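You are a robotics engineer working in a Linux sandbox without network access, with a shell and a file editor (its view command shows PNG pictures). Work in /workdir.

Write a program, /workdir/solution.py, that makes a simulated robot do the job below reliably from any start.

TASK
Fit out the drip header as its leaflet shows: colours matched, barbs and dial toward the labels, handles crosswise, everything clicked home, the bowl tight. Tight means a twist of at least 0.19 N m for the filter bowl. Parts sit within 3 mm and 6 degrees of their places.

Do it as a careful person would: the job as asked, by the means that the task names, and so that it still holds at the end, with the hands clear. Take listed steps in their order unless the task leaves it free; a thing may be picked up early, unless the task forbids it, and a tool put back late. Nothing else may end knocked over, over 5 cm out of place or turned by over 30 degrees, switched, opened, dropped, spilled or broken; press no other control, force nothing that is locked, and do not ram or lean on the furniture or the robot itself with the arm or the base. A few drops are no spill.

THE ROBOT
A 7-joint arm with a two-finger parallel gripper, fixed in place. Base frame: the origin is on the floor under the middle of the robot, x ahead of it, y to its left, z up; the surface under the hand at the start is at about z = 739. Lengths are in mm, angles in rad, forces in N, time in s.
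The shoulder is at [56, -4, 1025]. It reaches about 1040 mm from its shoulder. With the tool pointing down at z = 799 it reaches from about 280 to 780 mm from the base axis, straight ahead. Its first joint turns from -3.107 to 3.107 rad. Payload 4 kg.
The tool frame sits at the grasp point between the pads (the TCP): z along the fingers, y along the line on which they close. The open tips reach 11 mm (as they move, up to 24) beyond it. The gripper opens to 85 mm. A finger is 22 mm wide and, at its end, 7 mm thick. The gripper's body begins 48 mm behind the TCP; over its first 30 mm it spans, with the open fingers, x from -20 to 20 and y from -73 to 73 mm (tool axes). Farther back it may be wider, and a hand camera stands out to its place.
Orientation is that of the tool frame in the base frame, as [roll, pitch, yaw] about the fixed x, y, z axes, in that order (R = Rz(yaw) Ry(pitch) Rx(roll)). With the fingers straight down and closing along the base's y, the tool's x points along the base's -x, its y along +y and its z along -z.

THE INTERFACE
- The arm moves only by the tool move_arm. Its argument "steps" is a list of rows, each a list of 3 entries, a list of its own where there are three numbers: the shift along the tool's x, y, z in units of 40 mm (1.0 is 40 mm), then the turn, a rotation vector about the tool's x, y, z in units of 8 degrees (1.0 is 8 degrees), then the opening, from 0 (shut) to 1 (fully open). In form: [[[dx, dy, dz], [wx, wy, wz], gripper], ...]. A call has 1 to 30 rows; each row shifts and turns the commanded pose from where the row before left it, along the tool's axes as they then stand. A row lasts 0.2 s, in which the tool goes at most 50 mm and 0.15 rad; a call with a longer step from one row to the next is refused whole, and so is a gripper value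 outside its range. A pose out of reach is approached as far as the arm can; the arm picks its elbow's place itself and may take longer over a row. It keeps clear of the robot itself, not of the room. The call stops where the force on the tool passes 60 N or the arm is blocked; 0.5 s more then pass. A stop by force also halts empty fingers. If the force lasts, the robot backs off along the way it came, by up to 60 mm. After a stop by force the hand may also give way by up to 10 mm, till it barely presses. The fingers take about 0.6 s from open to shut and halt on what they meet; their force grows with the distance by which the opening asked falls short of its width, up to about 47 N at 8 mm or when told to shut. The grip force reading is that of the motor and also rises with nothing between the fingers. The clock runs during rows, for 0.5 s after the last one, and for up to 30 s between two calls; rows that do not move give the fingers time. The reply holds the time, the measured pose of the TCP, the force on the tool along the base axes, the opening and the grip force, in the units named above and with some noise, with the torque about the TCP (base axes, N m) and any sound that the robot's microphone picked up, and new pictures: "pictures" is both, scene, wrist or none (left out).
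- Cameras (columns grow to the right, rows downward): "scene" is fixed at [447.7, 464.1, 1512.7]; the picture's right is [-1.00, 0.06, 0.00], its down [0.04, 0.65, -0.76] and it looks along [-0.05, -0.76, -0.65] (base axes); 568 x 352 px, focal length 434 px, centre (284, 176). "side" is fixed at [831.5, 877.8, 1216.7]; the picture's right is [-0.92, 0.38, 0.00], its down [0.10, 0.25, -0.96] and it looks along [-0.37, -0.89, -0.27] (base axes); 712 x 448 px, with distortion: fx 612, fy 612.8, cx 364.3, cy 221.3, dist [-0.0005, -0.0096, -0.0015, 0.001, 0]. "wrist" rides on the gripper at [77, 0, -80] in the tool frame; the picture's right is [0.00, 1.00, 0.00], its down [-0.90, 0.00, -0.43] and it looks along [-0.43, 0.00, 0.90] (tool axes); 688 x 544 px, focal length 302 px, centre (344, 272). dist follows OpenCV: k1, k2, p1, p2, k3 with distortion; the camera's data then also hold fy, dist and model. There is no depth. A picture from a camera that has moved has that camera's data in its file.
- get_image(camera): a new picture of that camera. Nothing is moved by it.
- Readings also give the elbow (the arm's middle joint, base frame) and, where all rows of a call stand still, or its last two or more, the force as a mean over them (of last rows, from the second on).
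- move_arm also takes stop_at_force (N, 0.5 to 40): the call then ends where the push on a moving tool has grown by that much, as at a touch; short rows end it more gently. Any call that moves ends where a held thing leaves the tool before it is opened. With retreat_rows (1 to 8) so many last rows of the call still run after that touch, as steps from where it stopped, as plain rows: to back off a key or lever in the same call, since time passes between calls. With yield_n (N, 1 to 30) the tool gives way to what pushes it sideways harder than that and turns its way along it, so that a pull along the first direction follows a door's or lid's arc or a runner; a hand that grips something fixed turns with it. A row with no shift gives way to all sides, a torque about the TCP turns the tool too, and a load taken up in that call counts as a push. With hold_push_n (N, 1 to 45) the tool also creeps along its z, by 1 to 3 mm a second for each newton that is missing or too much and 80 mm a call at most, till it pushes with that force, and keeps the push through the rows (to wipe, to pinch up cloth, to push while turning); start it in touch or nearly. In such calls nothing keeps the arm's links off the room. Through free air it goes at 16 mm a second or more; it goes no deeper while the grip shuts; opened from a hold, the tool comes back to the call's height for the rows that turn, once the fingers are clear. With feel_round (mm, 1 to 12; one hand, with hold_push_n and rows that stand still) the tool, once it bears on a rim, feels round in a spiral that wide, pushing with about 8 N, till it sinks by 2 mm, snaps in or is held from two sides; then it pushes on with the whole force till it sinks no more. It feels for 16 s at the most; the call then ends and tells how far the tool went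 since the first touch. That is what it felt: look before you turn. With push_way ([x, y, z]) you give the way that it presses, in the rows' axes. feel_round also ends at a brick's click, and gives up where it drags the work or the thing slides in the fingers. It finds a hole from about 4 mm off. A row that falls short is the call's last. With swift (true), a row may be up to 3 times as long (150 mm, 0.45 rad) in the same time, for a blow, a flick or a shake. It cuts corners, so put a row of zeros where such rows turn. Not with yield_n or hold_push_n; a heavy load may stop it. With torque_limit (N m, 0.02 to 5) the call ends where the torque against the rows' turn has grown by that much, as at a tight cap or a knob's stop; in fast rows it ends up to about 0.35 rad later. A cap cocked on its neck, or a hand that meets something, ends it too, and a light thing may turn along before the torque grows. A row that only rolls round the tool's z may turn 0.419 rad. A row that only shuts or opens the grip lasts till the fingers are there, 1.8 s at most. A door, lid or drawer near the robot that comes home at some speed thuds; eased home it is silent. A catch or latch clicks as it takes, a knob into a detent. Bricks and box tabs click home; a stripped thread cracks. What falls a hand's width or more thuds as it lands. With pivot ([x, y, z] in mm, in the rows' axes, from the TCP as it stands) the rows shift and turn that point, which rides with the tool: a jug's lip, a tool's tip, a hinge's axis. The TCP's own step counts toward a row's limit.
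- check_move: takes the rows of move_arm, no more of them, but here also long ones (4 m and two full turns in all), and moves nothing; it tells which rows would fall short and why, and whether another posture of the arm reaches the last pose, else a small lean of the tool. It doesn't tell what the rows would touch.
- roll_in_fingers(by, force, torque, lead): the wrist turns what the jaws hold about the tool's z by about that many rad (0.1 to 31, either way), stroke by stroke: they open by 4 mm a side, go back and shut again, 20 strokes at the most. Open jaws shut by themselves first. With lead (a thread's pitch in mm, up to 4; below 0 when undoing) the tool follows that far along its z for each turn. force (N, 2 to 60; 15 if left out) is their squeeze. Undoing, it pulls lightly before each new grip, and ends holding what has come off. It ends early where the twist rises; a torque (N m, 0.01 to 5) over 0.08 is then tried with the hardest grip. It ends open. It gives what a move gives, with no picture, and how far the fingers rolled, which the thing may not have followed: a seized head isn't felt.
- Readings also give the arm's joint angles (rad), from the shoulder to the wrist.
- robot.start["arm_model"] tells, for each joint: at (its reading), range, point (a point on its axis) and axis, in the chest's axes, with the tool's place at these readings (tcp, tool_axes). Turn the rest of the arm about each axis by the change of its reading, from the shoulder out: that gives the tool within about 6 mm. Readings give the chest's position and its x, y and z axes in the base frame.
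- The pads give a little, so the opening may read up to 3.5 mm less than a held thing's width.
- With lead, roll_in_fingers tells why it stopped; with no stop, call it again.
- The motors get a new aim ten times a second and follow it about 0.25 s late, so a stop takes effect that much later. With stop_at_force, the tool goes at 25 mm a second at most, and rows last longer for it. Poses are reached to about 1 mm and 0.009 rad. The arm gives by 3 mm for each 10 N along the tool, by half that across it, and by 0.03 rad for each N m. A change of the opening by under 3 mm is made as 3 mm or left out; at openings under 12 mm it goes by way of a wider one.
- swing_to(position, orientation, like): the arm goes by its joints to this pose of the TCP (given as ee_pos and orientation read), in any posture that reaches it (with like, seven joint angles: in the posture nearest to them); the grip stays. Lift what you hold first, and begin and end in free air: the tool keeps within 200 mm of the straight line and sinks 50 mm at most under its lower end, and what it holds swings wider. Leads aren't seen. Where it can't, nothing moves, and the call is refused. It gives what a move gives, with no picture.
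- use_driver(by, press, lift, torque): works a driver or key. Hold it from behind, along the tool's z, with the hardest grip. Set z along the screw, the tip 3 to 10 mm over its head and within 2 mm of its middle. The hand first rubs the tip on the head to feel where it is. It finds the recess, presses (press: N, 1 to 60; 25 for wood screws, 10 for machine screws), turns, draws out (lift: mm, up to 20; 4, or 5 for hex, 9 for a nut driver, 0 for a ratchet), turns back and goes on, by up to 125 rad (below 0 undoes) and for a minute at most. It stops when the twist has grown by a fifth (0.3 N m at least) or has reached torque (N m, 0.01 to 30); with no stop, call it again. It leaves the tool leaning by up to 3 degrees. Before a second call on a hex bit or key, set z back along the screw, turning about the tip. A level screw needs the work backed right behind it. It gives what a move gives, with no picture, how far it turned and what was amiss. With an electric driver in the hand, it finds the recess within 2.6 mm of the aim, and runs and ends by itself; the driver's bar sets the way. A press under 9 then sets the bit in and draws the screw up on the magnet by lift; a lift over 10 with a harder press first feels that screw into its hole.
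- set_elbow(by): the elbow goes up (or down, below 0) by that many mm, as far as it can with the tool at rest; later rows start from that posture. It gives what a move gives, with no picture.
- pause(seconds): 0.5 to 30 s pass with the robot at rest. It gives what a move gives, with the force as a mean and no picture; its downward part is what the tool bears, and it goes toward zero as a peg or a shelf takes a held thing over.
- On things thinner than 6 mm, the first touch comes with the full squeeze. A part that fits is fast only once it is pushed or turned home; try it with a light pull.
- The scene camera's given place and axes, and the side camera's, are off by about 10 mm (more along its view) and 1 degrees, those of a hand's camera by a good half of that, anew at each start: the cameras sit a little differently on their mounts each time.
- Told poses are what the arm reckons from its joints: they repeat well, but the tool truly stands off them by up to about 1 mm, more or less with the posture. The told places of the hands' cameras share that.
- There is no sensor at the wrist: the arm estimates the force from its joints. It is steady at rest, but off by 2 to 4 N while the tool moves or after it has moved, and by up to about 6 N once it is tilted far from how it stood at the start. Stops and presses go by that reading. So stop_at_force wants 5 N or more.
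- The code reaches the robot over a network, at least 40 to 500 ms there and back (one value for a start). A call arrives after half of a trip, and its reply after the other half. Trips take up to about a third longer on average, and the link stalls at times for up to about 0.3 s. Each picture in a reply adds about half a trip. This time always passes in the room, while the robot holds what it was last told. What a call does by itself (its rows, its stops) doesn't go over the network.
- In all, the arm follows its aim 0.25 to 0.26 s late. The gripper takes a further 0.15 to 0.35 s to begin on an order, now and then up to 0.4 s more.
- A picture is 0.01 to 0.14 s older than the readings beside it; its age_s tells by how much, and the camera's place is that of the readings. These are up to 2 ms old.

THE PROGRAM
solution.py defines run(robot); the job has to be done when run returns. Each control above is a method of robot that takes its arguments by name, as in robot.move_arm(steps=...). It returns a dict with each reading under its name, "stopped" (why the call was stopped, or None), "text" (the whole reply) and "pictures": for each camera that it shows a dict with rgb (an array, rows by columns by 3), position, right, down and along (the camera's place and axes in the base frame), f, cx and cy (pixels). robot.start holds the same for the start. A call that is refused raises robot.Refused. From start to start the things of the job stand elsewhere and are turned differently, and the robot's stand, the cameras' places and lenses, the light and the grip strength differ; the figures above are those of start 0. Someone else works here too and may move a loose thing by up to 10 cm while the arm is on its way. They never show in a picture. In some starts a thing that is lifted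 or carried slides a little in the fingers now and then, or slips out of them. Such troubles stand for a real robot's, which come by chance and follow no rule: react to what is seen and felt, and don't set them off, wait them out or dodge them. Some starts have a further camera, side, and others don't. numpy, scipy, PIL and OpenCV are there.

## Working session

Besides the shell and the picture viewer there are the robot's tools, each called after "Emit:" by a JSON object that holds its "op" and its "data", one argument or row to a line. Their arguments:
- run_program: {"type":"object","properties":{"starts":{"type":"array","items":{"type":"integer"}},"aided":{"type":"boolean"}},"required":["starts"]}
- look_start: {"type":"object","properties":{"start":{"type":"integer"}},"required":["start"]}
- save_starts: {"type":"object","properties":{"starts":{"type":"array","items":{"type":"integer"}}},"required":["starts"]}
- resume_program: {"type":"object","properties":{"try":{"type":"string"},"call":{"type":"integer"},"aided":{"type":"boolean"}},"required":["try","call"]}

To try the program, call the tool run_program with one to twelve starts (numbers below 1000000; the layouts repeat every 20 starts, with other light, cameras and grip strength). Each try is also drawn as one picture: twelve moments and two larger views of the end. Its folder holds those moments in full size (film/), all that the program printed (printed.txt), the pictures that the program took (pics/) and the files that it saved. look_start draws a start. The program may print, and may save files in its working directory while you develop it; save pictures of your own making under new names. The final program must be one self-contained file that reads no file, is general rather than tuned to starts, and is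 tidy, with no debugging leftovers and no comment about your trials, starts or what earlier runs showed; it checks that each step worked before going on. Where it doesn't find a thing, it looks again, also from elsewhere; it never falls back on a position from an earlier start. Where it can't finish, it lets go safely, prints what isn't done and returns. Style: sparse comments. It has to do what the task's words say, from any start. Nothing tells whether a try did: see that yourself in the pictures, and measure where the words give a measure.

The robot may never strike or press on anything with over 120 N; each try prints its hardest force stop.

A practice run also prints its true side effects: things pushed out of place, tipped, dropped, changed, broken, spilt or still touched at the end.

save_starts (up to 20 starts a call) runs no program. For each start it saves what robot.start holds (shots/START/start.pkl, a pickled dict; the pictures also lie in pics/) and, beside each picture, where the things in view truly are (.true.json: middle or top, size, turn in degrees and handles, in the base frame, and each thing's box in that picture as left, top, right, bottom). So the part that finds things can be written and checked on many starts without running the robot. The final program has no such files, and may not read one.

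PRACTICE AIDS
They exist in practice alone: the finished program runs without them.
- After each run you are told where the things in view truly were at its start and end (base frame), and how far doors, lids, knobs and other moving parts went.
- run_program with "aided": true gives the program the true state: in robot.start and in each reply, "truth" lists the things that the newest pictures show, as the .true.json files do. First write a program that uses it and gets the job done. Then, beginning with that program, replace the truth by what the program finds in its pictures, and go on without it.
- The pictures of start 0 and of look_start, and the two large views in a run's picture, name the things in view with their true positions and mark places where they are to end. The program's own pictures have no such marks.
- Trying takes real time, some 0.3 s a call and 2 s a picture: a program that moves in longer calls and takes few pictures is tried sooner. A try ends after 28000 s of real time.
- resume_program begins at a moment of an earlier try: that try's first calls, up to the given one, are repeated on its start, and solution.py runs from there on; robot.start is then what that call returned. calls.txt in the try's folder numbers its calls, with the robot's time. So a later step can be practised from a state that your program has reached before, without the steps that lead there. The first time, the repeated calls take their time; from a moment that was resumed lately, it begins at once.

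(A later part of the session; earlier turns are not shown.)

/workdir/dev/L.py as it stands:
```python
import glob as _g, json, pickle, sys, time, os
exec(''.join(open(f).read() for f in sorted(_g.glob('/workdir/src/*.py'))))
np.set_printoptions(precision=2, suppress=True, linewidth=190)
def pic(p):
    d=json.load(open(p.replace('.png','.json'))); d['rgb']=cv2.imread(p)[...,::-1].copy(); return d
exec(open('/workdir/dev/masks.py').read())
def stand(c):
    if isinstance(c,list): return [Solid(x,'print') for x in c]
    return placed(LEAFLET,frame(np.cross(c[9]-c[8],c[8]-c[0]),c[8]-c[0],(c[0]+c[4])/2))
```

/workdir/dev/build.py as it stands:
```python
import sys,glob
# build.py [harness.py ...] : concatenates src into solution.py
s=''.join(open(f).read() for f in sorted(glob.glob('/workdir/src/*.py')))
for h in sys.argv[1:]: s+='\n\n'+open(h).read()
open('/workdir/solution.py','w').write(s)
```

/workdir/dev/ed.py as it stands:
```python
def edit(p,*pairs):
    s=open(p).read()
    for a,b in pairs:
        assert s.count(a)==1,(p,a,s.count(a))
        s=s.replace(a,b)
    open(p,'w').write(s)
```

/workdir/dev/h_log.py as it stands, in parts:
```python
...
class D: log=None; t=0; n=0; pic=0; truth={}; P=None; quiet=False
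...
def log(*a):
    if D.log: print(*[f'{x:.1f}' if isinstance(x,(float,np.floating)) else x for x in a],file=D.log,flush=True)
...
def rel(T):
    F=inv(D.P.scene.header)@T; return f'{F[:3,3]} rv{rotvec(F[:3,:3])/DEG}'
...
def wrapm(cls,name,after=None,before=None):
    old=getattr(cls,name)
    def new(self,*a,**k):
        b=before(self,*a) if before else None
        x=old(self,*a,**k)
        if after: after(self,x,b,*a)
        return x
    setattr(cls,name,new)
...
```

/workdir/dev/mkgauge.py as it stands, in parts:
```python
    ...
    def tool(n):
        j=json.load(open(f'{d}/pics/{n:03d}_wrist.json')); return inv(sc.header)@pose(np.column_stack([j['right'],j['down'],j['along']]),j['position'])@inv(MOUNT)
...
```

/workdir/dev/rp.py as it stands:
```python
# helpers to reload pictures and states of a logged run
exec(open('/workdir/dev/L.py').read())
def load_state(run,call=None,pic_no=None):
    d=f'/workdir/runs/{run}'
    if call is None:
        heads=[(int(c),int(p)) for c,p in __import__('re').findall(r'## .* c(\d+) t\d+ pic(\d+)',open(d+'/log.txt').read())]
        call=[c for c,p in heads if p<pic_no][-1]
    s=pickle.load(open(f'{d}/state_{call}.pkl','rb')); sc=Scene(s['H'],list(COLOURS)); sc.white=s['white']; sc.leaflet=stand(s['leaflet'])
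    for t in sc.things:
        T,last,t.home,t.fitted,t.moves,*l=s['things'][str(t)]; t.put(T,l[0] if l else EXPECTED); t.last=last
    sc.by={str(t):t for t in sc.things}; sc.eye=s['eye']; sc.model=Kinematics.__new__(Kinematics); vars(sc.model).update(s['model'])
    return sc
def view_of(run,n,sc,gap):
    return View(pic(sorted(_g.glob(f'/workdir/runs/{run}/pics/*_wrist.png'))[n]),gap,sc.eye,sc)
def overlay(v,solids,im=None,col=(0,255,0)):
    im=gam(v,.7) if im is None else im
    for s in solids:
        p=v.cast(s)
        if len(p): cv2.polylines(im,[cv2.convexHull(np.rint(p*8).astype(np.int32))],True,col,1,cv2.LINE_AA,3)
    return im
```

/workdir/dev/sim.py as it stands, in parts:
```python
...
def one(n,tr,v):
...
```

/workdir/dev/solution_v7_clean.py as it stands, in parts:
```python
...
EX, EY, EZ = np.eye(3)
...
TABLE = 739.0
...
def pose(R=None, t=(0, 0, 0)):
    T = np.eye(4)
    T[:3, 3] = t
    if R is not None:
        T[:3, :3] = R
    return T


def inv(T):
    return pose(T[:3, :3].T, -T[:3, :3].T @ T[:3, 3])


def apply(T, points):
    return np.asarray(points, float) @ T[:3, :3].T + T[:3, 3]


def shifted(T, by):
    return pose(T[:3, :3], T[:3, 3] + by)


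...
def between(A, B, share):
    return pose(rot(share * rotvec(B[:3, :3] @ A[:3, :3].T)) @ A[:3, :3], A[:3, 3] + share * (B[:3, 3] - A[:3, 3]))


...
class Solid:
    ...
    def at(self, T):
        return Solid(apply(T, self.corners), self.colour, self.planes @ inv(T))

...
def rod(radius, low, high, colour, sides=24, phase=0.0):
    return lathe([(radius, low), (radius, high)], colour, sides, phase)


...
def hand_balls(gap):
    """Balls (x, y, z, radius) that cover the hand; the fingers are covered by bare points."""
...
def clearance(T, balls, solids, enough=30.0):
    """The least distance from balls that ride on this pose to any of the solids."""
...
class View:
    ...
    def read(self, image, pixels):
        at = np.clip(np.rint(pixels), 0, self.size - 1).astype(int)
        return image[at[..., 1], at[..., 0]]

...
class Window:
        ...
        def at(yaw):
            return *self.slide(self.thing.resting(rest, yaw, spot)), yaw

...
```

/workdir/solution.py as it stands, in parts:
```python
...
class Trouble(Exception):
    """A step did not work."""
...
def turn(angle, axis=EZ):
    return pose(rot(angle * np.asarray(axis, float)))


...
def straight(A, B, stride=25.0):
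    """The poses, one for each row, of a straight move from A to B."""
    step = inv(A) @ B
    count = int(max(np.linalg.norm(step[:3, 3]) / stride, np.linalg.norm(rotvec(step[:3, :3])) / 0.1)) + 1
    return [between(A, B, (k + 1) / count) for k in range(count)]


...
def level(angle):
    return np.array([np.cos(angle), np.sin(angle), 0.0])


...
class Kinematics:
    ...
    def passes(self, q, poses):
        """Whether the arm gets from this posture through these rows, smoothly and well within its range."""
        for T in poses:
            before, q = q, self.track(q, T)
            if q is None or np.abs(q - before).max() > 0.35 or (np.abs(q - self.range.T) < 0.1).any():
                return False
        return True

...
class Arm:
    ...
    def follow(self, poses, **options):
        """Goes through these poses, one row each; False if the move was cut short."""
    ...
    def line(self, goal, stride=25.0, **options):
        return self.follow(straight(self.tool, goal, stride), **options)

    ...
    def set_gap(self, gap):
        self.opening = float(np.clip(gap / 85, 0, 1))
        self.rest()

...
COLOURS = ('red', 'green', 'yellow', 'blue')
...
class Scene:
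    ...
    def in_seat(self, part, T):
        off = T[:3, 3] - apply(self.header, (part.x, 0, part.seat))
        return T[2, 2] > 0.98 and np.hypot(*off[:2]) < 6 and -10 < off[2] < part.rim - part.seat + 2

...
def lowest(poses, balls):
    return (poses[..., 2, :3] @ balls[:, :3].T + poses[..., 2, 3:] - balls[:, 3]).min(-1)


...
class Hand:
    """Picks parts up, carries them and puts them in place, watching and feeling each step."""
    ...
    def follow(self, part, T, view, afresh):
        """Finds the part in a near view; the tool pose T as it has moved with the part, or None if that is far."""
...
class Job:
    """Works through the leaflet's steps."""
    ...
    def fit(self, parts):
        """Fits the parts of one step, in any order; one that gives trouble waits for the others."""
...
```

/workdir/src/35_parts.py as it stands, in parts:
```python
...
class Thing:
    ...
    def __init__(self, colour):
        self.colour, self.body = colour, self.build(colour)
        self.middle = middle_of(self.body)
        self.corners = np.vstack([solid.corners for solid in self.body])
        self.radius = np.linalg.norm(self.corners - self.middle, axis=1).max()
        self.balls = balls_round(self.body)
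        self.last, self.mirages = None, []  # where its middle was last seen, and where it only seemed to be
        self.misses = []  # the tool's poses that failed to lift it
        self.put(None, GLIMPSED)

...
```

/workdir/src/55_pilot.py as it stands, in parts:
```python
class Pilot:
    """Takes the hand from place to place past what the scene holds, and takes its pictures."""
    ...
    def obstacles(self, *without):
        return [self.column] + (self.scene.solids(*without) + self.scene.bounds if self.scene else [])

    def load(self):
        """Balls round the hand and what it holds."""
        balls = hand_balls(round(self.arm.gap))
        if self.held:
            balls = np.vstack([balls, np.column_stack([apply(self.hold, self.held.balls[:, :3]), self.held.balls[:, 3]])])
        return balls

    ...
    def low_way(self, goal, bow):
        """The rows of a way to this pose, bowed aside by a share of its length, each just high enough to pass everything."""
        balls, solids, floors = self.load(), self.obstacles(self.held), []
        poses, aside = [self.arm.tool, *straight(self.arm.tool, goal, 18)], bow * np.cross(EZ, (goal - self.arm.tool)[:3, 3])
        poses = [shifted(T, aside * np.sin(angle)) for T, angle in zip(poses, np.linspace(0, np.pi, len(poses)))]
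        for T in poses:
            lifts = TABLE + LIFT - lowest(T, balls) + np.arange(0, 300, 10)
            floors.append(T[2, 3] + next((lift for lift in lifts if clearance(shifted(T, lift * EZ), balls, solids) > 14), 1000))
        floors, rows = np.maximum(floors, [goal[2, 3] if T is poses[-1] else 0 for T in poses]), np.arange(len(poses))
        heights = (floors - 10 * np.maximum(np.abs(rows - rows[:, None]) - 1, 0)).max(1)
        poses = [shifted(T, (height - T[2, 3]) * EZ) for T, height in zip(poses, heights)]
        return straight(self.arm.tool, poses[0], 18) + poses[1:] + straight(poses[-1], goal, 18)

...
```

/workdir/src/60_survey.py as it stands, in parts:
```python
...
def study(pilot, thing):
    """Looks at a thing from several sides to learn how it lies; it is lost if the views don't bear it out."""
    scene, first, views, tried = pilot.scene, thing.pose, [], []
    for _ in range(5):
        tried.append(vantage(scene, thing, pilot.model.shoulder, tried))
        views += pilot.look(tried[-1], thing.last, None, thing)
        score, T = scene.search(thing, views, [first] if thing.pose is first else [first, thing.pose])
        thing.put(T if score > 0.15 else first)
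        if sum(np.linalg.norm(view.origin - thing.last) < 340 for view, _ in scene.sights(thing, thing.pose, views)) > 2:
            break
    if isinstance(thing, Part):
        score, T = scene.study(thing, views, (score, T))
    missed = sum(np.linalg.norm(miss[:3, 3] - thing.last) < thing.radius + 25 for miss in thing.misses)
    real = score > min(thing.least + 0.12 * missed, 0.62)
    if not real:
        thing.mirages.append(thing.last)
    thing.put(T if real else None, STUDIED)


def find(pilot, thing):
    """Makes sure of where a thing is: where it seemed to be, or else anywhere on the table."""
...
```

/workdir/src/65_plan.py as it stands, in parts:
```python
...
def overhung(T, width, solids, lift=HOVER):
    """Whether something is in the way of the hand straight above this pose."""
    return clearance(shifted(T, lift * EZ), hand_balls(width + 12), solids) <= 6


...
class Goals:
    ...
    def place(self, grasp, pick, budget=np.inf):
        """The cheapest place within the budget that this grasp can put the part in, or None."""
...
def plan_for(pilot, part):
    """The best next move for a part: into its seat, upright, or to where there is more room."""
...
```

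```bash
cd /workdir; grep -B6 -A4 "low 544/1020 turn 9 far 195 BOW 0.2" /tmp/sim_{0,5,6,10,13}.txt | cut -c1-220; cat > /tmp/w.py <<'E'
exec(open('/workdir/dev/rp.py').read())
sc=load_state('027_start106',143)
class R: start=pickle.load(open('/workdir/shots/6/start.pkl','rb'))
P=Pilot(R); P.scene=sc; P.model=P.arm.model=sc.model; P.eye=sc.eye
P.column = rod(60, TABLE - 50, P.model.shoulder[2] + 60, 'print', 12).at(pose(t=P.model.shoulder * [1, 1, 0]))
p=sc.by['yellow cartridge']; pl=plan_for(P,p); T=p.pose@pl.grasp.approach; print(apply(inv(sc.header),p.last),p.last)
G=pl.place.goal@pl.grasp.tool
for s in (0,.05,.1,.2,.5,1):
    U=between(T,G,s); print(s,[round(clearance(shifted(U,200*EZ),hand_balls(14),[x])) for x in [P.column,*sc.bounds,*sc.leaflet]])
E
OMP_NUM_THREADS=1 python3 /tmp/w.py
```

```text
/tmp/sim_6.txt-## blue tap c326 t551 pic70 cpu260
/tmp/sim_6.txt-  plan blue tap s7.4 20/23 w34 tcp[15.9  3.1  6.8] open52 up-0.04 cpu1.3
/tmp/sim_6.txt-  hover pic71 moved [-0.   0.2 -0.1] apart 0.5 score 0.92 [err [-0.  0.  0.] true [ 757.2 -132.8   15.3] yaw 24 tilt 93] 
/tmp/sim_6.txt-  down pic72 moved [-0.1 -0.  -0.1] apart 0.3 score 0.94 [err [-0.1  0.1 -0.3] true [ 757.2 -132.8   15.3] yaw 24 tilt 93] 
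/tmp/sim_6.txt-  picked gap 32.8 edges 254
/tmp/sim_6.txt-  way rows 118 low 544/1020 turn 9 far 195 
/tmp/sim_6.txt:  way rows 118 low 544/1020 turn 9 far 195 BOW 0.2
/tmp/sim_6.txt-  way rows 118 low 544/1020 turn 9 far 195 BOW -0.2
/tmp/sim_6.txt-  HIGH blue tap
/tmp/sim_6.txt-  hold pic74  [err [-0.2 -0.  -0.3] true [ 565.8 -186.5   34.6] yaw 32 tilt 90]
/tmp/sim_6.txt-    c340 t573 ('stop_at_force', 7) foot [ 541.5 -165.3   17.2] F [0 0 0] gap 32.8 
[725.99 -36.11  15.94] [ 476.66 -526.31  754.92]
0 [30, 12, 30, 30, 30, 30]
0.05 [30, 30, 30, 30, 30, 30]
0.1 [30, 30, 30, 30, 30, 30]
0.2 [30, 30, 30, 30, 30, 30]
0.5 [30, 30, 30, 30, 30, 30]
1 [30, 30, 30, 30, 30, 30]
```

```bash
cd /workdir; python3 - <<'E'
import sys; sys.path.insert(0,'dev')
from ed import edit
edit('src/55_pilot.py',
('''            floors.append(T[2, 3] + next((lift for lift in lifts if clearance(shifted(T, lift * EZ), balls, solids) > 14), 1000))
''','''            room = np.clip(clearance(shifted(T, lifts[-1] * EZ), balls, solids) - 1, 4, 14)
            floors.append(T[2, 3] + next((lift for lift in lifts if clearance(shifted(T, lift * EZ), balls, solids) > room), 1000))
'''))
edit('src/60_survey.py',("    missed = sum(np","    misses = sum(np"),("0.12 * missed,","0.12 * misses,"))
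edit('src/35_parts.py',("# the tool's poses that failed to lift it","# the tool's poses that have gone at it without lifting it"))
E
cat > dev/h_cramp.py <<'E'
# practice: lets parts fall at cramped places (on the board, beside it, beside the stand), then fits them
N=int(os.getcwd().split('start')[-1].split('_')[0]); RNG=np.random.default_rng(N); DROPPED=set()
def do(self):
    log(f'surveyed t{D.t:.0f} missing',[str(t) for t in self.scene.things if t.pose is None])
    cols=COLOURS[N%3:N%3+2]
    for thing in self.scene.things:
        with contextlib.suppress(Trouble): find(self.pilot,thing)
    for _, parts in itertools.groupby(self.scene.parts, type):
        self.fit([p for p in parts if p.colour in cols or isinstance(p,Spine) and N%2])
Job.do=do
TRIES=12
_carry=Hand.carry
def carry(self,goal):
    p,sc=self.pilot.held,self.scene
    if p in DROPPED or isinstance(p,Tap) or not sc.in_seat(p,goal): return _carry(self,goal)
    DROPPED.add(p); _carry(self,goal); balls,solids=self.pilot.load(),self.pilot.obstacles(p); L=sc.leaflet[1].corners
    for k in range(200):
        mode=RNG.choice(3,p=[.55,.3,.15])
        spot=(apply(sc.header,(p.x+RNG.uniform(-35,35),RNG.uniform(-55,-44),0)) if mode==0 else apply(sc.header,(p.x+RNG.uniform(-35,35),RNG.uniform(50,62),0)) if mode==1
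              else L[RNG.choice([1,5])]*.75+L[3 if RNG.random()<.5 else 7]*.25+level(RNG.uniform(0,6.3))*25)
        T=shifted(self.arm.tool,(spot-(self.arm.tool@self.pilot.hold)[:3,3])*[1,1,0]); tip=turn(RNG.uniform(.3,.7),level(RNG.uniform(0,6.3))); T=pose(tip[:3,:3]@T[:3,:3],T[:3,3])
        lows=[U for d in range(0,150,10) if lowest(U:=shifted(T,-d*EZ),balls)>TABLE+25]
        ok=list(itertools.takewhile(lambda U:clearance(U,balls,solids)>8 and clearance(U,hand_balls(self.grasp.width+15),solids)>5,lows))
        way=straight(self.arm.tool,T)+ok
        if ok and lowest(ok[-1],balls)<TABLE+75 and all(clearance(U,balls,solids)>8 for U in way) and self.model.passes(self.arm.joints,way): break
    else: return
    self.arm.follow(way)
    log('  INJECTED drop mode',mode,rel(self.arm.tool@self.pilot.hold))
    self.arm.set_gap(min(self.grasp.width+15,85)); self.arm.line(T); self.arm.set_gap(0)
    raise Trouble('practice drop')
Hand.carry=carry
wrapm(Hand,'pick',before=lambda self,p,g:overhung(p.pose@g.approach,g.width,self.pilot.obstacles(p)) and log('  BACKWARD'))
E
python3 dev/build.py dev/h_log.py dev/h_cramp.py dev/h_run.py; python3 -c "import ast;ast.parse(open('solution.py').read())"
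cat > /tmp/simc.py <<'E'
import sys
args=sys.argv[1:]
__name__='x'
exec(open('/workdir/dev/sim.py').read())
import os; os.makedirs('/tmp/x_start5',exist_ok=True); os.chdir('/tmp/x_start5')
exec(open('/workdir/dev/h_cramp.py').read())
one(5,False,False)
E
OMP_NUM_THREADS=1 timeout 500 python3 /tmp/simc.py | cut -c1-700; grep "INJ\|BACKW\|SWEEP" /tmp/sim_5.txt
```

```text
== 5 t807 cpu74 pics121 BAD ['red cartridge', 'green cartridge', 'red tap'] {'blue handle s10.9 15/15': 1, 'blue handle s9.8 45/45': 1, 'practice drop': 5, 'STUDY': 5, 'pressed': 4} ['let fall yellow cartridge 50', 'let fall blue cartridge 29', 'let fall yellow handle 65', 'let fall blue handle 65', 'let fall spine 41']
  INJECTED drop mode 1 [273.6  39.4  52.4] rv[  1.6  30.1 132.6]
  INJECTED drop mode 0 [307.5 -64.9  30.7] rv[  8.7  21.6 133.6]
  INJECTED drop mode 1 [238.9  56.3  74. ] rv[-10.3  24.3  -0. ]
  INJECTED drop mode 1 [302.   52.2  75.1] rv[ 44.   20.2 173.3]
  INJECTED drop mode 1 [-28.6  43.6  44.3] rv[ 21.3  28.7 131.7]
```

Emit:
{"op": "run_program", "data": {
  "starts": [1,2,3,4,5,7,9,17],
  "aided": true
}}

```text
start 1: the program ran to its end; ended at 1642 s after 884 calls; force stops 0; side effects: none; picture: runs/028_start1/film.png
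truly, at the start (base frame, mm): filter disc pack middle [600.0, 23.0, 771.0], turned 22.0 degrees; red flow cartridge middle [625.0, -240.0, 755.0], turned 67.0 degrees; green flow cartridge middle [401.0, -20.0, 755.0], turned -31.0 degrees; yellow flow cartridge middle [539.0, -379.0, 755.0], turned -82.0 degrees; blue flow cartridge middle [610.0, -284.0, 755.0], turned 95.0 degrees; filter spine middle [512.0, 348.0, 791.0], turned -95.0 degrees; filter bowl middle [611.0, 292.0, 766.0], turned 94.0 degrees; pressure gauge middle [400.0, 424.0, 750.0], turned 84.0 degrees; red line tap middle [596.0, -340.0, 753.0], turned 91.0 degrees; red tap handle middle [562.0, -569.0, 747.0], turned 148.0 degrees; green line tap middle [627.0, -427.0, 753.0], turned -90.0 degrees; green tap handle middle [373.0, -304.0, 747.0], turned 152.0 degrees; yellow line tap middle [613.0, -113.0, 753.0], turned 70.0 degrees; yellow tap handle middle [757.0, -293.0, 747.0], turned 148.0 degrees; blue line tap middle [245.0, -366.0, 753.0], turned -66.0 degrees; blue tap handle middle [521.0, -431.0, 747.0], turned -155.0 degrees
truly, at the end (base frame, mm): filter disc pack middle [573.0, 471.0, 771.0], turned 22.0 degrees; red flow cartridge middle [625.0, -240.0, 755.0], turned 67.0 degrees; green flow cartridge middle [514.0, -46.0, 813.0], turned 150.0 degrees; yellow flow cartridge middle [448.0, -105.0, 761.0], turned -145.0 degrees; blue flow cartridge middle [610.0, -284.0, 755.0], turned 95.0 degrees; filter spine middle [513.0, 150.0, 843.0], turned -74.0 degrees; filter bowl middle [611.0, 292.0, 766.0], turned 94.0 degrees; pressure gauge middle [400.0, 424.0, 750.0], turned 84.0 degrees; red line tap middle [596.0, -340.0, 753.0], turned 91.0 degrees; red tap handle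 middle [562.0, -569.0, 747.0], turned 148.0 degrees; green line tap middle [502.0, -46.0, 828.0], turned -90.0 degrees; green tap handle middle [513.0, -46.0, 858.0], turned -90.0 degrees; yellow line tap middle [502.0, -110.0, 828.0], turned -90.0 degrees; yellow tap handle middle [513.0, -110.0, 858.0], turned 90.0 degrees; blue line tap middle [245.0, -366.0, 753.0], turned -66.0 degrees; blue tap handle middle [521.0, -431.0, 747.0], turned -155.0 degrees
green cartridge: practice drop
yellow cartridge: practice drop
yellow cartridge: the yellow cartridge is nowhere to be seen
yellow cartridge: the yellow cartridge is nowhere to be seen
green handle: practice drop
yellow handle: practice drop
spine: practice drop
Not fitted: red cartridge, yellow cartridge, blue cartridge, red tap, blue tap, red handle, blue handle, gauge, disc pack, bowl

start 2: the program ran to its end; ended at 972 s after 551 calls; force stops 0; side effects: none; picture: runs/028_start2/film.png
truly, at the start (base frame, mm): filter disc pack middle [543.0, -429.0, 771.0], turned 165.0 degrees; red flow cartridge middle [271.0, -573.0, 755.0], turned -103.0 degrees; green flow cartridge middle [-22.0, -499.0, 755.0], turned 104.0 degrees; yellow flow cartridge middle [129.0, -454.0, 755.0], turned 161.0 degrees; blue flow cartridge middle [251.0, -418.0, 755.0], turned -68.0 degrees; filter spine middle [613.0, -12.0, 791.0], turned -106.0 degrees; filter bowl middle [656.0, -205.0, 766.0], turned 160.0 degrees; pressure gauge middle [806.0, -280.0, 750.0], turned -51.0 degrees; red line tap middle [208.0, -783.0, 753.0], turned 43.0 degrees; red tap handle middle [51.0, -439.0, 747.0], turned 119.0 degrees; green line tap middle [26.0, -708.0, 753.0], turned -19.0 degrees; green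 tap handle middle [140.0, -398.0, 747.0], turned -49.0 degrees; yellow line tap middle [382.0, -756.0, 753.0], turned -127.0 degrees; yellow tap handle middle [201.0, -389.0, 747.0], turned -147.0 degrees; blue line tap middle [203.0, -669.0, 753.0], turned -79.0 degrees; blue tap handle middle [280.0, -252.0, 747.0], turned -128.0 degrees
truly, at the end (base frame, mm): filter disc pack middle [543.0, -429.0, 771.0], turned 165.0 degrees; red flow cartridge middle [271.0, -573.0, 755.0], turned -103.0 degrees; green flow cartridge middle [-22.0, -499.0, 755.0], turned 104.0 degrees; yellow flow cartridge middle [356.0, -441.0, 813.0], turned 170.0 degrees; blue flow cartridge middle [310.0, -486.0, 813.0], turned -93.0 degrees; filter spine middle [613.0, -12.0, 791.0], turned -106.0 degrees; filter bowl middle [656.0, -205.0, 766.0], turned 160.0 degrees; pressure gauge middle [806.0, -280.0, 750.0], turned -51.0 degrees; red line tap middle [208.0, -783.0, 753.0], turned 43.0 degrees; red tap handle middle [51.0, -439.0, 747.0], turned 119.0 degrees; green line tap middle [26.0, -708.0, 753.0], turned -19.0 degrees; green tap handle middle [140.0, -398.0, 747.0], turned -49.0 degrees; yellow line tap middle [348.0, -433.0, 828.0], turned -134.0 degrees; yellow tap handle middle [356.0, -440.0, 858.0], turned -135.0 degrees; blue line tap middle [303.0, -478.0, 828.0], turned -135.0 degrees; blue tap handle middle [311.0, -486.0, 858.0], turned -135.0 degrees
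yellow cartridge: practice drop
blue cartridge: practice drop
yellow handle: practice drop
blue handle: practice drop
yellow handle: it has slipped out of the fingers
Not fitted: red cartridge, green cartridge, red tap, green tap, red handle, green handle, gauge, spine, disc pack, bowl

start 3: the program ran to its end; ended at 1234 s after 673 calls; force stops 0; side effects: none; picture: runs/028_start3/film.png
truly, at the start (base frame, mm): filter disc pack middle [553.0, -457.0, 771.0], turned -97.0 degrees; red flow cartridge middle [315.0, -415.0, 755.0], turned 120.0 degrees; green flow cartridge middle [441.0, -565.0, 755.0], turned 64.0 degrees; yellow flow cartridge middle [336.0, -679.0, 755.0], turned 52.0 degrees; blue flow cartridge middle [285.0, -670.0, 755.0], turned -21.0 degrees; filter spine middle [648.0, -82.0, 791.0], turned -110.0 degrees; filter bowl middle [419.0, -185.0, 766.0], turned 73.0 degrees; pressure gauge middle [782.0, -32.0, 750.0], turned 124.0 degrees; red line tap middle [365.0, -630.0, 753.0], turned -118.0 degrees; red tap handle middle [24.0, -721.0, 747.0], turned -103.0 degrees; green line tap middle [308.0, -737.0, 753.0], turned 130.0 degrees; green tap handle middle [242.0, -712.0, 747.0], turned 145.0 degrees; yellow line tap middle [88.0, -430.0, 753.0], turned -159.0 degrees; yellow tap handle middle [357.0, -834.0, 747.0], turned -150.0 degrees; blue line tap middle [487.0, -517.0, 753.0], turned 176.0 degrees; blue tap handle middle [162.0, -480.0, 747.0], turned 170.0 degrees
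truly, at the end (base frame, mm): filter disc pack middle [717.0, -236.0, 771.0], turned -94.0 degrees; red flow cartridge middle [482.0, -386.0, 813.0], turned -113.0 degrees; green flow cartridge middle [407.0, -386.0, 761.0], turned 47.0 degrees; yellow flow cartridge middle [336.0, -679.0, 755.0], turned 52.0 degrees; blue flow cartridge middle [285.0, -670.0, 755.0], turned -21.0 degrees; filter spine middle [575.0, -292.0, 843.0], turned -85.0 degrees; filter bowl middle [419.0, -185.0, 766.0], turned 73.0 degrees; pressure gauge middle [782.0, -32.0, 750.0], turned 124.0 degrees; red line tap middle [474.0, -378.0, 828.0], turned -134.0 degrees; red tap handle middle [482.0, -385.0, 858.0], turned 46.0 degrees; green line tap middle [429.0, -423.0, 828.0], turned -135.0 degrees; green tap handle middle [436.0, -431.0, 858.0], turned 45.0 degrees; yellow line tap middle [88.0, -430.0, 753.0], turned -159.0 degrees; yellow tap handle middle [357.0, -834.0, 747.0], turned -150.0 degrees; blue line tap middle [487.0, -517.0, 753.0], turned 176.0 degrees; blue tap handle middle [162.0, -480.0, 747.0], turned 170.0 degrees
red cartridge: practice drop
green cartridge: practice drop
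green cartridge: the arm stopped: stopped in row 7: the force on the tool changed by as much as was asked; the commanded pose now lies on the row's line, as far along as the tool got
green cartridge: the arm stopped: stopped in row 7: the force on the tool changed by as much as was asked; the commanded pose now lies on the row's line, as far along as the tool got
green cartridge: there is no way to take hold of the green cartridge
green cartridge: there is no way to take hold of the green cartridge
green cartridge: there is no way to take hold of the green cartridge
red handle: practice drop
green handle: practice drop
green handle: the fingers missed the green handle
spine: practice drop
Not fitted: green cartridge, yellow cartridge, blue cartridge, yellow tap, blue tap, yellow handle, blue handle, gauge, disc pack, bowl

start 4: the program ran to its end; ended at 1247 s after 649 calls; force stops 0; side effects: none; picture: runs/028_start4/film.png
truly, at the start (base frame, mm): filter disc pack middle [361.0, 71.0, 771.0], turned -177.0 degrees; red flow cartridge middle [518.0, -486.0, 755.0], turned -177.0 degrees; green flow cartridge middle [595.0, -46.0, 755.0], turned -21.0 degrees; yellow flow cartridge middle [476.0, -536.0, 755.0], turned 80.0 degrees; blue flow cartridge middle [530.0, -269.0, 755.0], turned 112.0 degrees; filter spine middle [561.0, 287.0, 791.0], turned -60.0 degrees; filter bowl middle [555.0, 458.0, 766.0], turned 73.0 degrees; pressure gauge middle [403.0, 191.0, 750.0], turned -30.0 degrees; red line tap middle [630.0, -157.0, 753.0], turned 84.0 degrees; red tap handle middle [741.0, -178.0, 747.0], turned 23.0 degrees; green line tap middle [295.0, -226.0, 753.0], turned -165.0 degrees; green tap handle middle [300.0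, -88.0, 747.0], turned 81.0 degrees; yellow line tap middle [702.0, -404.0, 753.0], turned 142.0 degrees; yellow tap handle middle [373.0, -46.0, 747.0], turned 20.0 degrees; blue line tap middle [291.0, -352.0, 753.0], turned 168.0 degrees; blue tap handle middle [388.0, -295.0, 747.0], turned -96.0 degrees
truly, at the end (base frame, mm): filter disc pack middle [361.0, 71.0, 771.0], turned -177.0 degrees; red flow cartridge middle [518.0, -486.0, 755.0], turned -177.0 degrees; green flow cartridge middle [514.0, -46.0, 813.0], turned -112.0 degrees; yellow flow cartridge middle [514.0, -110.0, 813.0], turned 123.0 degrees; blue flow cartridge middle [530.0, -269.0, 755.0], turned 112.0 degrees; filter spine middle [561.0, 287.0, 791.0], turned -60.0 degrees; filter bowl middle [555.0, 458.0, 766.0], turned 73.0 degrees; pressure gauge middle [403.0, 191.0, 750.0], turned -30.0 degrees; red line tap middle [630.0, -157.0, 753.0], turned 84.0 degrees; red tap handle middle [741.0, -178.0, 747.0], turned 23.0 degrees; green line tap middle [503.0, -46.0, 828.0], turned -90.0 degrees; green tap handle middle [513.0, -46.0, 858.0], turned 90.0 degrees; yellow line tap middle [503.0, -110.0, 828.0], turned -88.0 degrees; yellow tap handle middle [513.0, -110.0, 858.0], turned 91.0 degrees; blue line tap middle [291.0, -352.0, 753.0], turned 168.0 degrees; blue tap handle middle [388.0, -295.0, 747.0], turned -96.0 degrees
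green cartridge: practice drop
yellow cartridge: practice drop
green handle: practice drop
yellow handle: practice drop
Not fitted: red cartridge, blue cartridge, red tap, blue tap, red handle, blue handle, gauge, spine, disc pack, bowl

start 5: the program ran to its end; ended at 2059 s after 1008 calls; force stops 0; side effects: none; picture: runs/028_start5/film.png
truly, at the start (base frame, mm): filter disc pack middle [775.0, -174.0, 771.0], turned 132.0 degrees; red flow cartridge middle [308.0, -485.0, 755.0], turned 103.0 degrees; green flow cartridge middle [153.0, -649.0, 755.0], turned -151.0 degrees; yellow flow cartridge middle [85.0, -509.0, 755.0], turned -113.0 degrees; blue flow cartridge middle [211.0, -242.0, 755.0], turned 64.0 degrees; filter spine middle [739.0, -102.0, 791.0], turned -133.0 degrees; filter bowl middle [632.0, -314.0, 766.0], turned 105.0 degrees; pressure gauge middle [503.0, -56.0, 750.0], turned -61.0 degrees; red line tap middle [423.0, -470.0, 757.0], turned -57.0 degrees; red tap handle middle [301.0, -630.0, 747.0], turned -1.0 degrees; green line tap middle [417.0, -651.0, 753.0], turned -107.0 degrees; green tap handle middle [213.0, -617.0, 747.0], turned -97.0 degrees; yellow line tap middle [256.0, -330.0, 753.0], turned 47.0 degrees; yellow tap handle middle [337.0, -799.0, 747.0], turned -29.0 degrees; blue line tap middle [361.0, -555.0, 753.0], turned -107.0 degrees; blue tap handle middle [161.0, -359.0, 747.0], turned -159.0 degrees
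truly, at the end (base frame, mm): filter disc pack middle [775.0, -174.0, 771.0], turned 132.0 degrees; red flow cartridge middle [308.0, -485.0, 755.0], turned 103.0 degrees; green flow cartridge middle [153.0, -649.0, 755.0], turned -151.0 degrees; yellow flow cartridge middle [392.0, -406.0, 813.0], turned 138.0 degrees; blue flow cartridge middle [346.0, -451.0, 813.0], turned 24.0 degrees; filter spine middle [613.0, -253.0, 746.0], turned 135.0 degrees; filter bowl middle [632.0, -316.0, 766.0], turned 149.0 degrees; pressure gauge middle [503.0, -56.0, 750.0], turned -61.0 degrees; red line tap middle [350.0, -247.0, 753.0], turned -66.0 degrees; red tap handle middle [301.0, -630.0, 747.0], turned -1.0 degrees; green line tap middle [417.0, -651.0, 753.0], turned -107.0 degrees; green tap handle middle [213.0, -617.0, 747.0], turned -97.0 degrees; yellow line tap middle [383.0, -398.0, 828.0], turned -134.0 degrees; yellow tap handle middle [391.0, -405.0, 858.0], turned 45.0 degrees; blue line tap middle [338.0, -443.0, 828.0], turned -134.0 degrees; blue tap handle middle [346.0, -450.0, 858.0], turned -134.0 degrees
yellow cartridge: practice drop
blue cartridge: practice drop
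blue cartridge: the arm stopped on its way: stopped in row 7: the held thing left the tool; the commanded pose is now the measured one
yellow handle: practice drop
blue handle: practice drop
spine: practice drop
spine: the spine is nowhere to be seen
spine: the fingers missed the spine
Not fitted: red cartridge, green cartridge, red tap, green tap, red handle, green handle, gauge, spine, disc pack, bowl

start 7: the program ran to its end; ended at 1531 s after 699 calls; force stops 0; side effects: none; picture: runs/028_start7/film.png
truly, at the start (base frame, mm): filter disc pack middle [663.0, -241.0, 771.0], turned -137.0 degrees; red flow cartridge middle [32.0, -495.0, 755.0], turned 90.0 degrees; green flow cartridge middle [394.0, -644.0, 755.0], turned 143.0 degrees; yellow flow cartridge middle [267.0, -800.0, 755.0], turned -176.0 degrees; blue flow cartridge middle [73.0, -405.0, 755.0], turned -29.0 degrees; filter spine middle [705.0, -56.0, 791.0], turned -148.0 degrees; filter bowl middle [513.0, -50.0, 766.0], turned -9.0 degrees; pressure gauge middle [528.0, -396.0, 750.0], turned -45.0 degrees; red line tap middle [425.0, -507.0, 753.0], turned -106.0 degrees; red tap handle middle [293.0, -329.0, 747.0], turned -140.0 degrees; green line tap middle [199.0, -618.0, 753.0], turned -129.0 degrees; green tap handle middle [142.0, -667.0, 747.0], turned 34.0 degrees; yellow line tap middle [279.0, -568.0, 753.0], turned 42.0 degrees; yellow tap handle middle [332.0, -243.0, 747.0], turned 161.0 degrees; blue line tap middle [201.0, -761.0, 753.0], turned 146.0 degrees; blue tap handle middle [379.0, -544.0, 747.0], turned 131.0 degrees
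truly, at the end (base frame, mm): filter disc pack middle [663.0, -241.0, 771.0], turned -137.0 degrees; red flow cartridge middle [32.0, -495.0, 755.0], turned 90.0 degrees; green flow cartridge middle [436.0, -360.0, 813.0], turned -82.0 degrees; yellow flow cartridge middle [346.0, -376.0, 761.0], turned -98.0 degrees; blue flow cartridge middle [73.0, -405.0, 755.0], turned -29.0 degrees; filter spine middle [575.0, -221.0, 843.0], turned -163.0 degrees; filter bowl middle [513.0, -50.0, 766.0], turned -9.0 degrees; pressure gauge middle [304.0, -586.0, 750.0], turned -75.0 degrees; red line tap middle [425.0, -509.0, 753.0], turned -106.0 degrees; red tap handle middle [293.0, -329.0, 747.0], turned -140.0 degrees; green line tap middle [429.0, -352.0, 828.0], turned -135.0 degrees; green tap handle middle [436.0, -360.0, 858.0], turned 45.0 degrees; yellow line tap middle [384.0, -398.0, 828.0], turned -133.0 degrees; yellow tap handle middle [408.0, -459.0, 747.0], turned -138.0 degrees; blue line tap middle [201.0, -761.0, 753.0], turned 146.0 degrees; blue tap handle middle [379.0, -544.0, 747.0], turned 131.0 degrees
green cartridge: practice drop
yellow cartridge: practice drop
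yellow cartridge: there is no way to take hold of the yellow cartridge
yellow cartridge: the fingers missed the yellow cartridge
yellow cartridge: there is no way to take hold of the yellow cartridge
green handle: practice drop
yellow handle: practice drop
green handle: the fingers missed the green handle
yellow handle: there is no way to take hold of the yellow handle
yellow handle: there is no way to take hold of the yellow handle
yellow handle: there is no way to take hold of the yellow handle
spine: practice drop
Not fitted: red cartridge, yellow cartridge, blue cartridge, red tap, blue tap, red handle, yellow handle, blue handle, gauge, disc pack, bowl

start 9: the program ran to its end; ended at 1417 s after 698 calls; force stops 0; side effects: none; picture: runs/028_start9/film.png
truly, at the start (base frame, mm): filter disc pack middle [664.0, -276.0, 771.0], turned 86.0 degrees; red flow cartridge middle [248.0, -801.0, 755.0], turned -9.0 degrees; green flow cartridge middle [228.0, -643.0, 755.0], turned -62.0 degrees; yellow flow cartridge middle [153.0, -663.0, 755.0], turned 170.0 degrees; blue flow cartridge middle [306.0, -305.0, 755.0], turned 161.0 degrees; filter spine middle [608.0, -63.0, 791.0], turned -107.0 degrees; filter bowl middle [764.0, -113.0, 766.0], turned -37.0 degrees; pressure gauge middle [360.0, -235.0, 750.0], turned -94.0 degrees; red line tap middle [209.0, -708.0, 753.0], turned -31.0 degrees; red tap handle middle [106.0, -539.0, 747.0], turned 40.0 degrees; green line tap middle [1.0, -718.0, 753.0], turned -51.0 degrees; green tap handle middle [176.0, -414.0, 747.0], turned -173.0 degrees; yellow line tap middle [91.0, -831.0, 753.0], turned -20.0 degrees; yellow tap handle middle [449.0, -491.0, 747.0], turned -22.0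 degrees; blue line tap middle [296.0, -661.0, 753.0], turned -157.0 degrees; blue tap handle middle [484.0, -448.0, 747.0], turned -179.0 degrees
truly, at the end (base frame, mm): filter disc pack middle [664.0, -276.0, 771.0], turned 86.0 degrees; red flow cartridge middle [411.0, -385.0, 813.0], turned -159.0 degrees; green flow cartridge middle [366.0, -431.0, 813.0], turned -52.0 degrees; yellow flow cartridge middle [153.0, -663.0, 755.0], turned 170.0 degrees; blue flow cartridge middle [306.0, -305.0, 755.0], turned 161.0 degrees; filter spine middle [504.0, -292.0, 843.0], turned -171.0 degrees; filter bowl middle [764.0, -113.0, 766.0], turned -37.0 degrees; pressure gauge middle [360.0, -235.0, 750.0], turned -94.0 degrees; red line tap middle [404.0, -378.0, 828.0], turned -135.0 degrees; red tap handle middle [411.0, -385.0, 858.0], turned 45.0 degrees; green line tap middle [358.0, -423.0, 828.0], turned -134.0 degrees; green tap handle middle [366.0, -430.0, 858.0], turned -134.0 degrees; yellow line tap middle [91.0, -831.0, 753.0], turned -20.0 degrees; yellow tap handle middle [449.0, -491.0, 747.0], turned -22.0 degrees; blue line tap middle [296.0, -661.0, 753.0], turned -157.0 degrees; blue tap handle middle [484.0, -448.0, 747.0], turned -179.0 degrees
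red cartridge: practice drop
green cartridge: practice drop
red handle: practice drop
green handle: practice drop
spine: practice drop
Not fitted: yellow cartridge, blue cartridge, yellow tap, blue tap, yellow handle, blue handle, gauge, disc pack, bowl

start 17: the program ran to its end; ended at 1170 s after 660 calls; force stops 0; side effects: none; picture: runs/028_start17/film.png
truly, at the start (base frame, mm): filter disc pack middle [685.0, 432.0, 771.0], turned -36.0 degrees; red flow cartridge middle [517.0, -126.0, 755.0], turned -141.0 degrees; green flow cartridge middle [566.0, -351.0, 755.0], turned -133.0 degrees; yellow flow cartridge middle [823.0, -130.0, 755.0], turned 124.0 degrees; blue flow cartridge middle [639.0, -367.0, 755.0], turned 3.0 degrees; filter spine middle [509.0, 472.0, 791.0], turned -87.0 degrees; filter bowl middle [323.0, 337.0, 766.0], turned 100.0 degrees; pressure gauge middle [399.0, 229.0, 750.0], turned 67.0 degrees; red line tap middle [254.0, -130.0, 753.0], turned 158.0 degrees; red tap handle middle [570.0, -143.0, 747.0], turned 62.0 degrees; green line tap middle [325.0, -301.0, 753.0], turned 116.0 degrees; green tap handle middle [420.0, -75.0, 747.0], turned 93.0 degrees; yellow line tap middle [581.0, 85.0, 753.0], turned 157.0 degrees; yellow tap handle middle [625.0, -15.0, 747.0], turned -107.0 degrees; blue line tap middle [765.0, -273.0, 753.0], turned -134.0 degrees; blue tap handle middle [528.0, -297.0, 747.0], turned 17.0 degrees
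truly, at the end (base frame, mm): filter disc pack middle [685.0, 432.0, 771.0], turned -36.0 degrees; red flow cartridge middle [517.0, -126.0, 755.0], turned -141.0 degrees; green flow cartridge middle [566.0, -351.0, 755.0], turned -133.0 degrees; blue flow cartridge middle [513.0, -74.0, 813.0], turned -9.0 degrees; filter spine middle [513.0, 250.0, 843.0], turned -19.0 degrees; filter bowl middle [323.0, 337.0, 766.0], turned 100.0 degrees; pressure gauge middle [399.0, 229.0, 750.0], turned 67.0 degrees; red line tap middle [254.0, -130.0, 753.0], turned 158.0 degrees; red tap handle middle [570.0, -143.0, 747.0], turned 62.0 degrees; green line tap middle [325.0, -301.0, 753.0], turned 116.0 degrees; green tap handle middle [420.0, -75.0, 747.0], turned 93.0 degrees; yellow line tap middle [503.0, -10.0, 828.0], turned -88.0 degrees; yellow tap handle middle [513.0, -10.0, 858.0], turned -90.0 degrees; blue line tap middle [503.0, -74.0, 828.0], turned -89.0 degrees; blue tap handle middle [513.0, -74.0, 858.0], turned 91.0 degrees; filter parts holder middle [511.0, 432.0, 749.0], turned -87.0 degrees
yellow cartridge: practice drop
blue cartridge: practice drop
yellow handle: practice drop
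blue handle: practice drop
spine: practice drop
Not fitted: red cartridge, green cartridge, red tap, green tap, red handle, green handle, gauge, disc pack, bowl
```

```bash
cd /workdir; python3 dev/build.py; for s in 1 3; do echo ==== $s; grep -A40 "INJECTED" runs/028_start$s/log.txt | grep "cartridge\|INJ\|BACKW\|SWEEP\|TROUBLE" | sed -E 's/cpu[0-9.]+//' | cut -c1-210 | head -48; done
```

```text
==== 1
  INJECTED drop mode 0 [239.1 -80.6  27.9] rv[-40.   16.5  86.3]
  TROUBLE <run_path>.Trouble: practice drop @ ['new', 'advance', 'carry_out', 'carry']
## yellow cartridge c39 t98 pic13 
  STUDY green cartridge pic14-16 t109  0.83>0.83 [237.9 -74.6  22.2] rv[  18.4 -118.7 -119.4] up0.00 apart 37 [err [-0.2 -0.7  0.2] true [233.6 -58.5  22.1] yaw 16 tilt 90]
  plan yellow cartridge F1.6 0/0 w14 tcp[ 0.   0.  45.9] open32 up1.00 
  INJECTED drop mode 0 [260.8 -53.3  34.7] rv[19.3 26.9 87.9]
  TROUBLE <run_path>.Trouble: practice drop @ ['new', 'advance', 'carry_out', 'carry']
## green cartridge c65 t140 pic20 
  update pic21 green cartridge apart 149 up 0.0>0.0 [err [-0.1 -0.8 -0.1] true [ 144.5 -172.5    7.1] yaw -87 tilt 90]
  STUDY yellow cartridge pic21-23 t154  0.00>0.00 LOST [err [14.2 12.   8.9] true [254.6 -64.6  22.1] yaw -55 tilt 90]
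  STUDY yellow cartridge pic38-40 t237  0.37>0.37 LOST [err [-10.6  -3.8  -6. ] true [254.6 -64.6  22.1] yaw -55 tilt 90]
  STUDY green cartridge pic45-47 t270  0.84>0.84 [ 160.3 -172.4    7.5] rv[ 65.3 -71.4 -60.9] up-0.01 apart 32 [err [-0.2 -0.7  0.3] true [ 144.5 -172.5    7.1] yaw -87 tilt 90]
  plan green cartridge s6.3 46/45 w14 tcp[ 2.7 19.4 29.9] open32 up-0.01 
## green cartridge c143 t300 pic51 
  plan green cartridge F1.9 0/0 w14 tcp[ 0.   0.  45.9] open32 up1.00 
## green cartridge c171 t337 pic57 
  -> green cartridge home True fitted True
## yellow cartridge c194 t373 pic57 
  STUDY yellow cartridge pic72-74 t449  0.58>0.62 [247.8 -67.2   0. ] rv[ 0.   0.  91.4] up1.00 apart 4 [err [-6.8 -2.7 -6. ] true [254.6 -64.6  22.1] yaw -55 tilt 90]
  plan yellow cartridge F1.9 0/0 w14 tcp[ 0.   0.  45.9] open32 up1.00 
  INJECTED drop mode 1 [165.   54.1  72.8] rv[ -29.3  -16.7 -176.7]
  TROUBLE <run_path>.Trouble: practice drop @ ['new', 'advance', 'carry_out', 'carry']
  update pic199 yellow cartridge found [err [ 20.3 -13.8 -15.3] true [254.6 -64.6  22.1] yaw -55 tilt 90]
  STUDY yellow cartridge pic202-204 t1162  0.18>0.18 LOST [err [ 20.3 -13.8 -15.3] true [254.6 -64.6  22.1] yaw -55 tilt 90]
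  INJECTED drop mode 1 [272.8  48.3  33.2] rv[  -8.2  -35.6 -176. ]
  TROUBLE <run_path>.Trouble: practice drop @ ['new', 'advance', 'carry_out', 'carry']
  INJECTED drop mode 1 [40.4 59.6 31. ] rv[-17.6 -14.6  88.9]
  TROUBLE <run_path>.Trouble: practice drop @ ['new', 'advance', 'carry_out', 'carry']
END t1642  calls884 pics280 ['red cartridge', 'yellow cartridge', 'blue cartridge', 'red tap', 'blue tap', 'red handle', 'blue handle', 'gauge', 'disc pack', 'bowl']
==== 3
  INJECTED drop mode 0 [108.9 -69.6  34.9] rv[ -7.8  37.8 130.9]
  TROUBLE <run_path>.Trouble: practice drop @ ['new', 'advance', 'carry_out', 'carry']
## green cartridge c40 t105 pic13 
  STUDY red cartridge pic14-16 t118  0.83>0.83 [ 99.4 -30.6  21.4] rv[88.3 10.6 11.1] up0.02 apart 33 [err [ 0.1 -0.5 -0.3] true [103.1 -45.6  22.1] yaw -166 tilt 90]
  plan green cartridge F1.6 0/0 w14 tcp[ 0.   0.  45.9] open32 up1.00 
  INJECTED drop mode 0 [181.5 -32.4  33.9] rv[ 35.  -17.  131.1]
  TROUBLE <run_path>.Trouble: practice drop @ ['new', 'advance', 'carry_out', 'carry']
## red cartridge c65 t150 pic20 
  STUDY green cartridge pic21-23 t168  0.36>0.73 [164.1 -43.4   6.1] rv[32.  38.4 72.2] up0.69 apart 26 [err [-8.7  8.4 -5. ] true [184.4 -52.   22.1] yaw -178 tilt 90]
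  plan red cartridge s7.8 36/52 w14 tcp[ 0.1 22.  32.9] open32 up0.02 
## red cartridge c91 t200 pic27 
  plan red cartridge F1.6 0/0 w14 tcp[ 0.   0.  45.9] open32 up1.00 
## red cartridge c121 t238 pic33 
  -> red cartridge home True fitted True
## green cartridge c145 t278 pic33 
  plan green cartridge s8.0 13/52 w14 tcp[-8.1 16.1 40.7] open32 up0.68 
  TROUBLE <run_path>.Trouble: the arm stopped: stopped in row 7: the force on the tool changed by as much as was asked; the commanded pose now lies on the row's line, as far along as the tool got @ ['new', 'adv
## green cartridge c150 t295 pic34 
  STUDY green cartridge pic35-37 t313  0.75>0.75 [164.  -44.1   6.6] rv[33.  39.1 73.6] up0.68 apart 1 [err [-9.3  8.5 -4.7] true [185.1 -52.7  22.1] yaw -178 tilt 90]
  plan green cartridge s8.2 13/52 w14 tcp[-7.8 16.2 40.7] open32 up0.68 
  INJECTED drop mode 1 [126.2  62.1  71.9] rv[ -33.9    4.4 -176.1]
  TROUBLE <run_path>.Trouble: practice drop @ ['new', 'advance', 'carry_out', 'carry']
  INJECTED drop mode 1 [206.1  55.9  84.3] rv[  4.4 -37.8   0.4]
  TROUBLE <run_path>.Trouble: practice drop @ ['new', 'advance', 'carry_out', 'carry']
  INJECTED drop mode 1 [37.8 73.1 32.8] rv[-14.  -25.6 133. ]
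  TROUBLE <run_path>.Trouble: practice drop @ ['new', 'advance', 'carry_out', 'carry']
END t1234  calls673 pics170 ['green cartridge', 'yellow cartridge', 'blue cartridge', 'yellow tap', 'blue tap', 'yellow handle', 'blue handle', 'gauge', 'disc pack', 'bowl']
```

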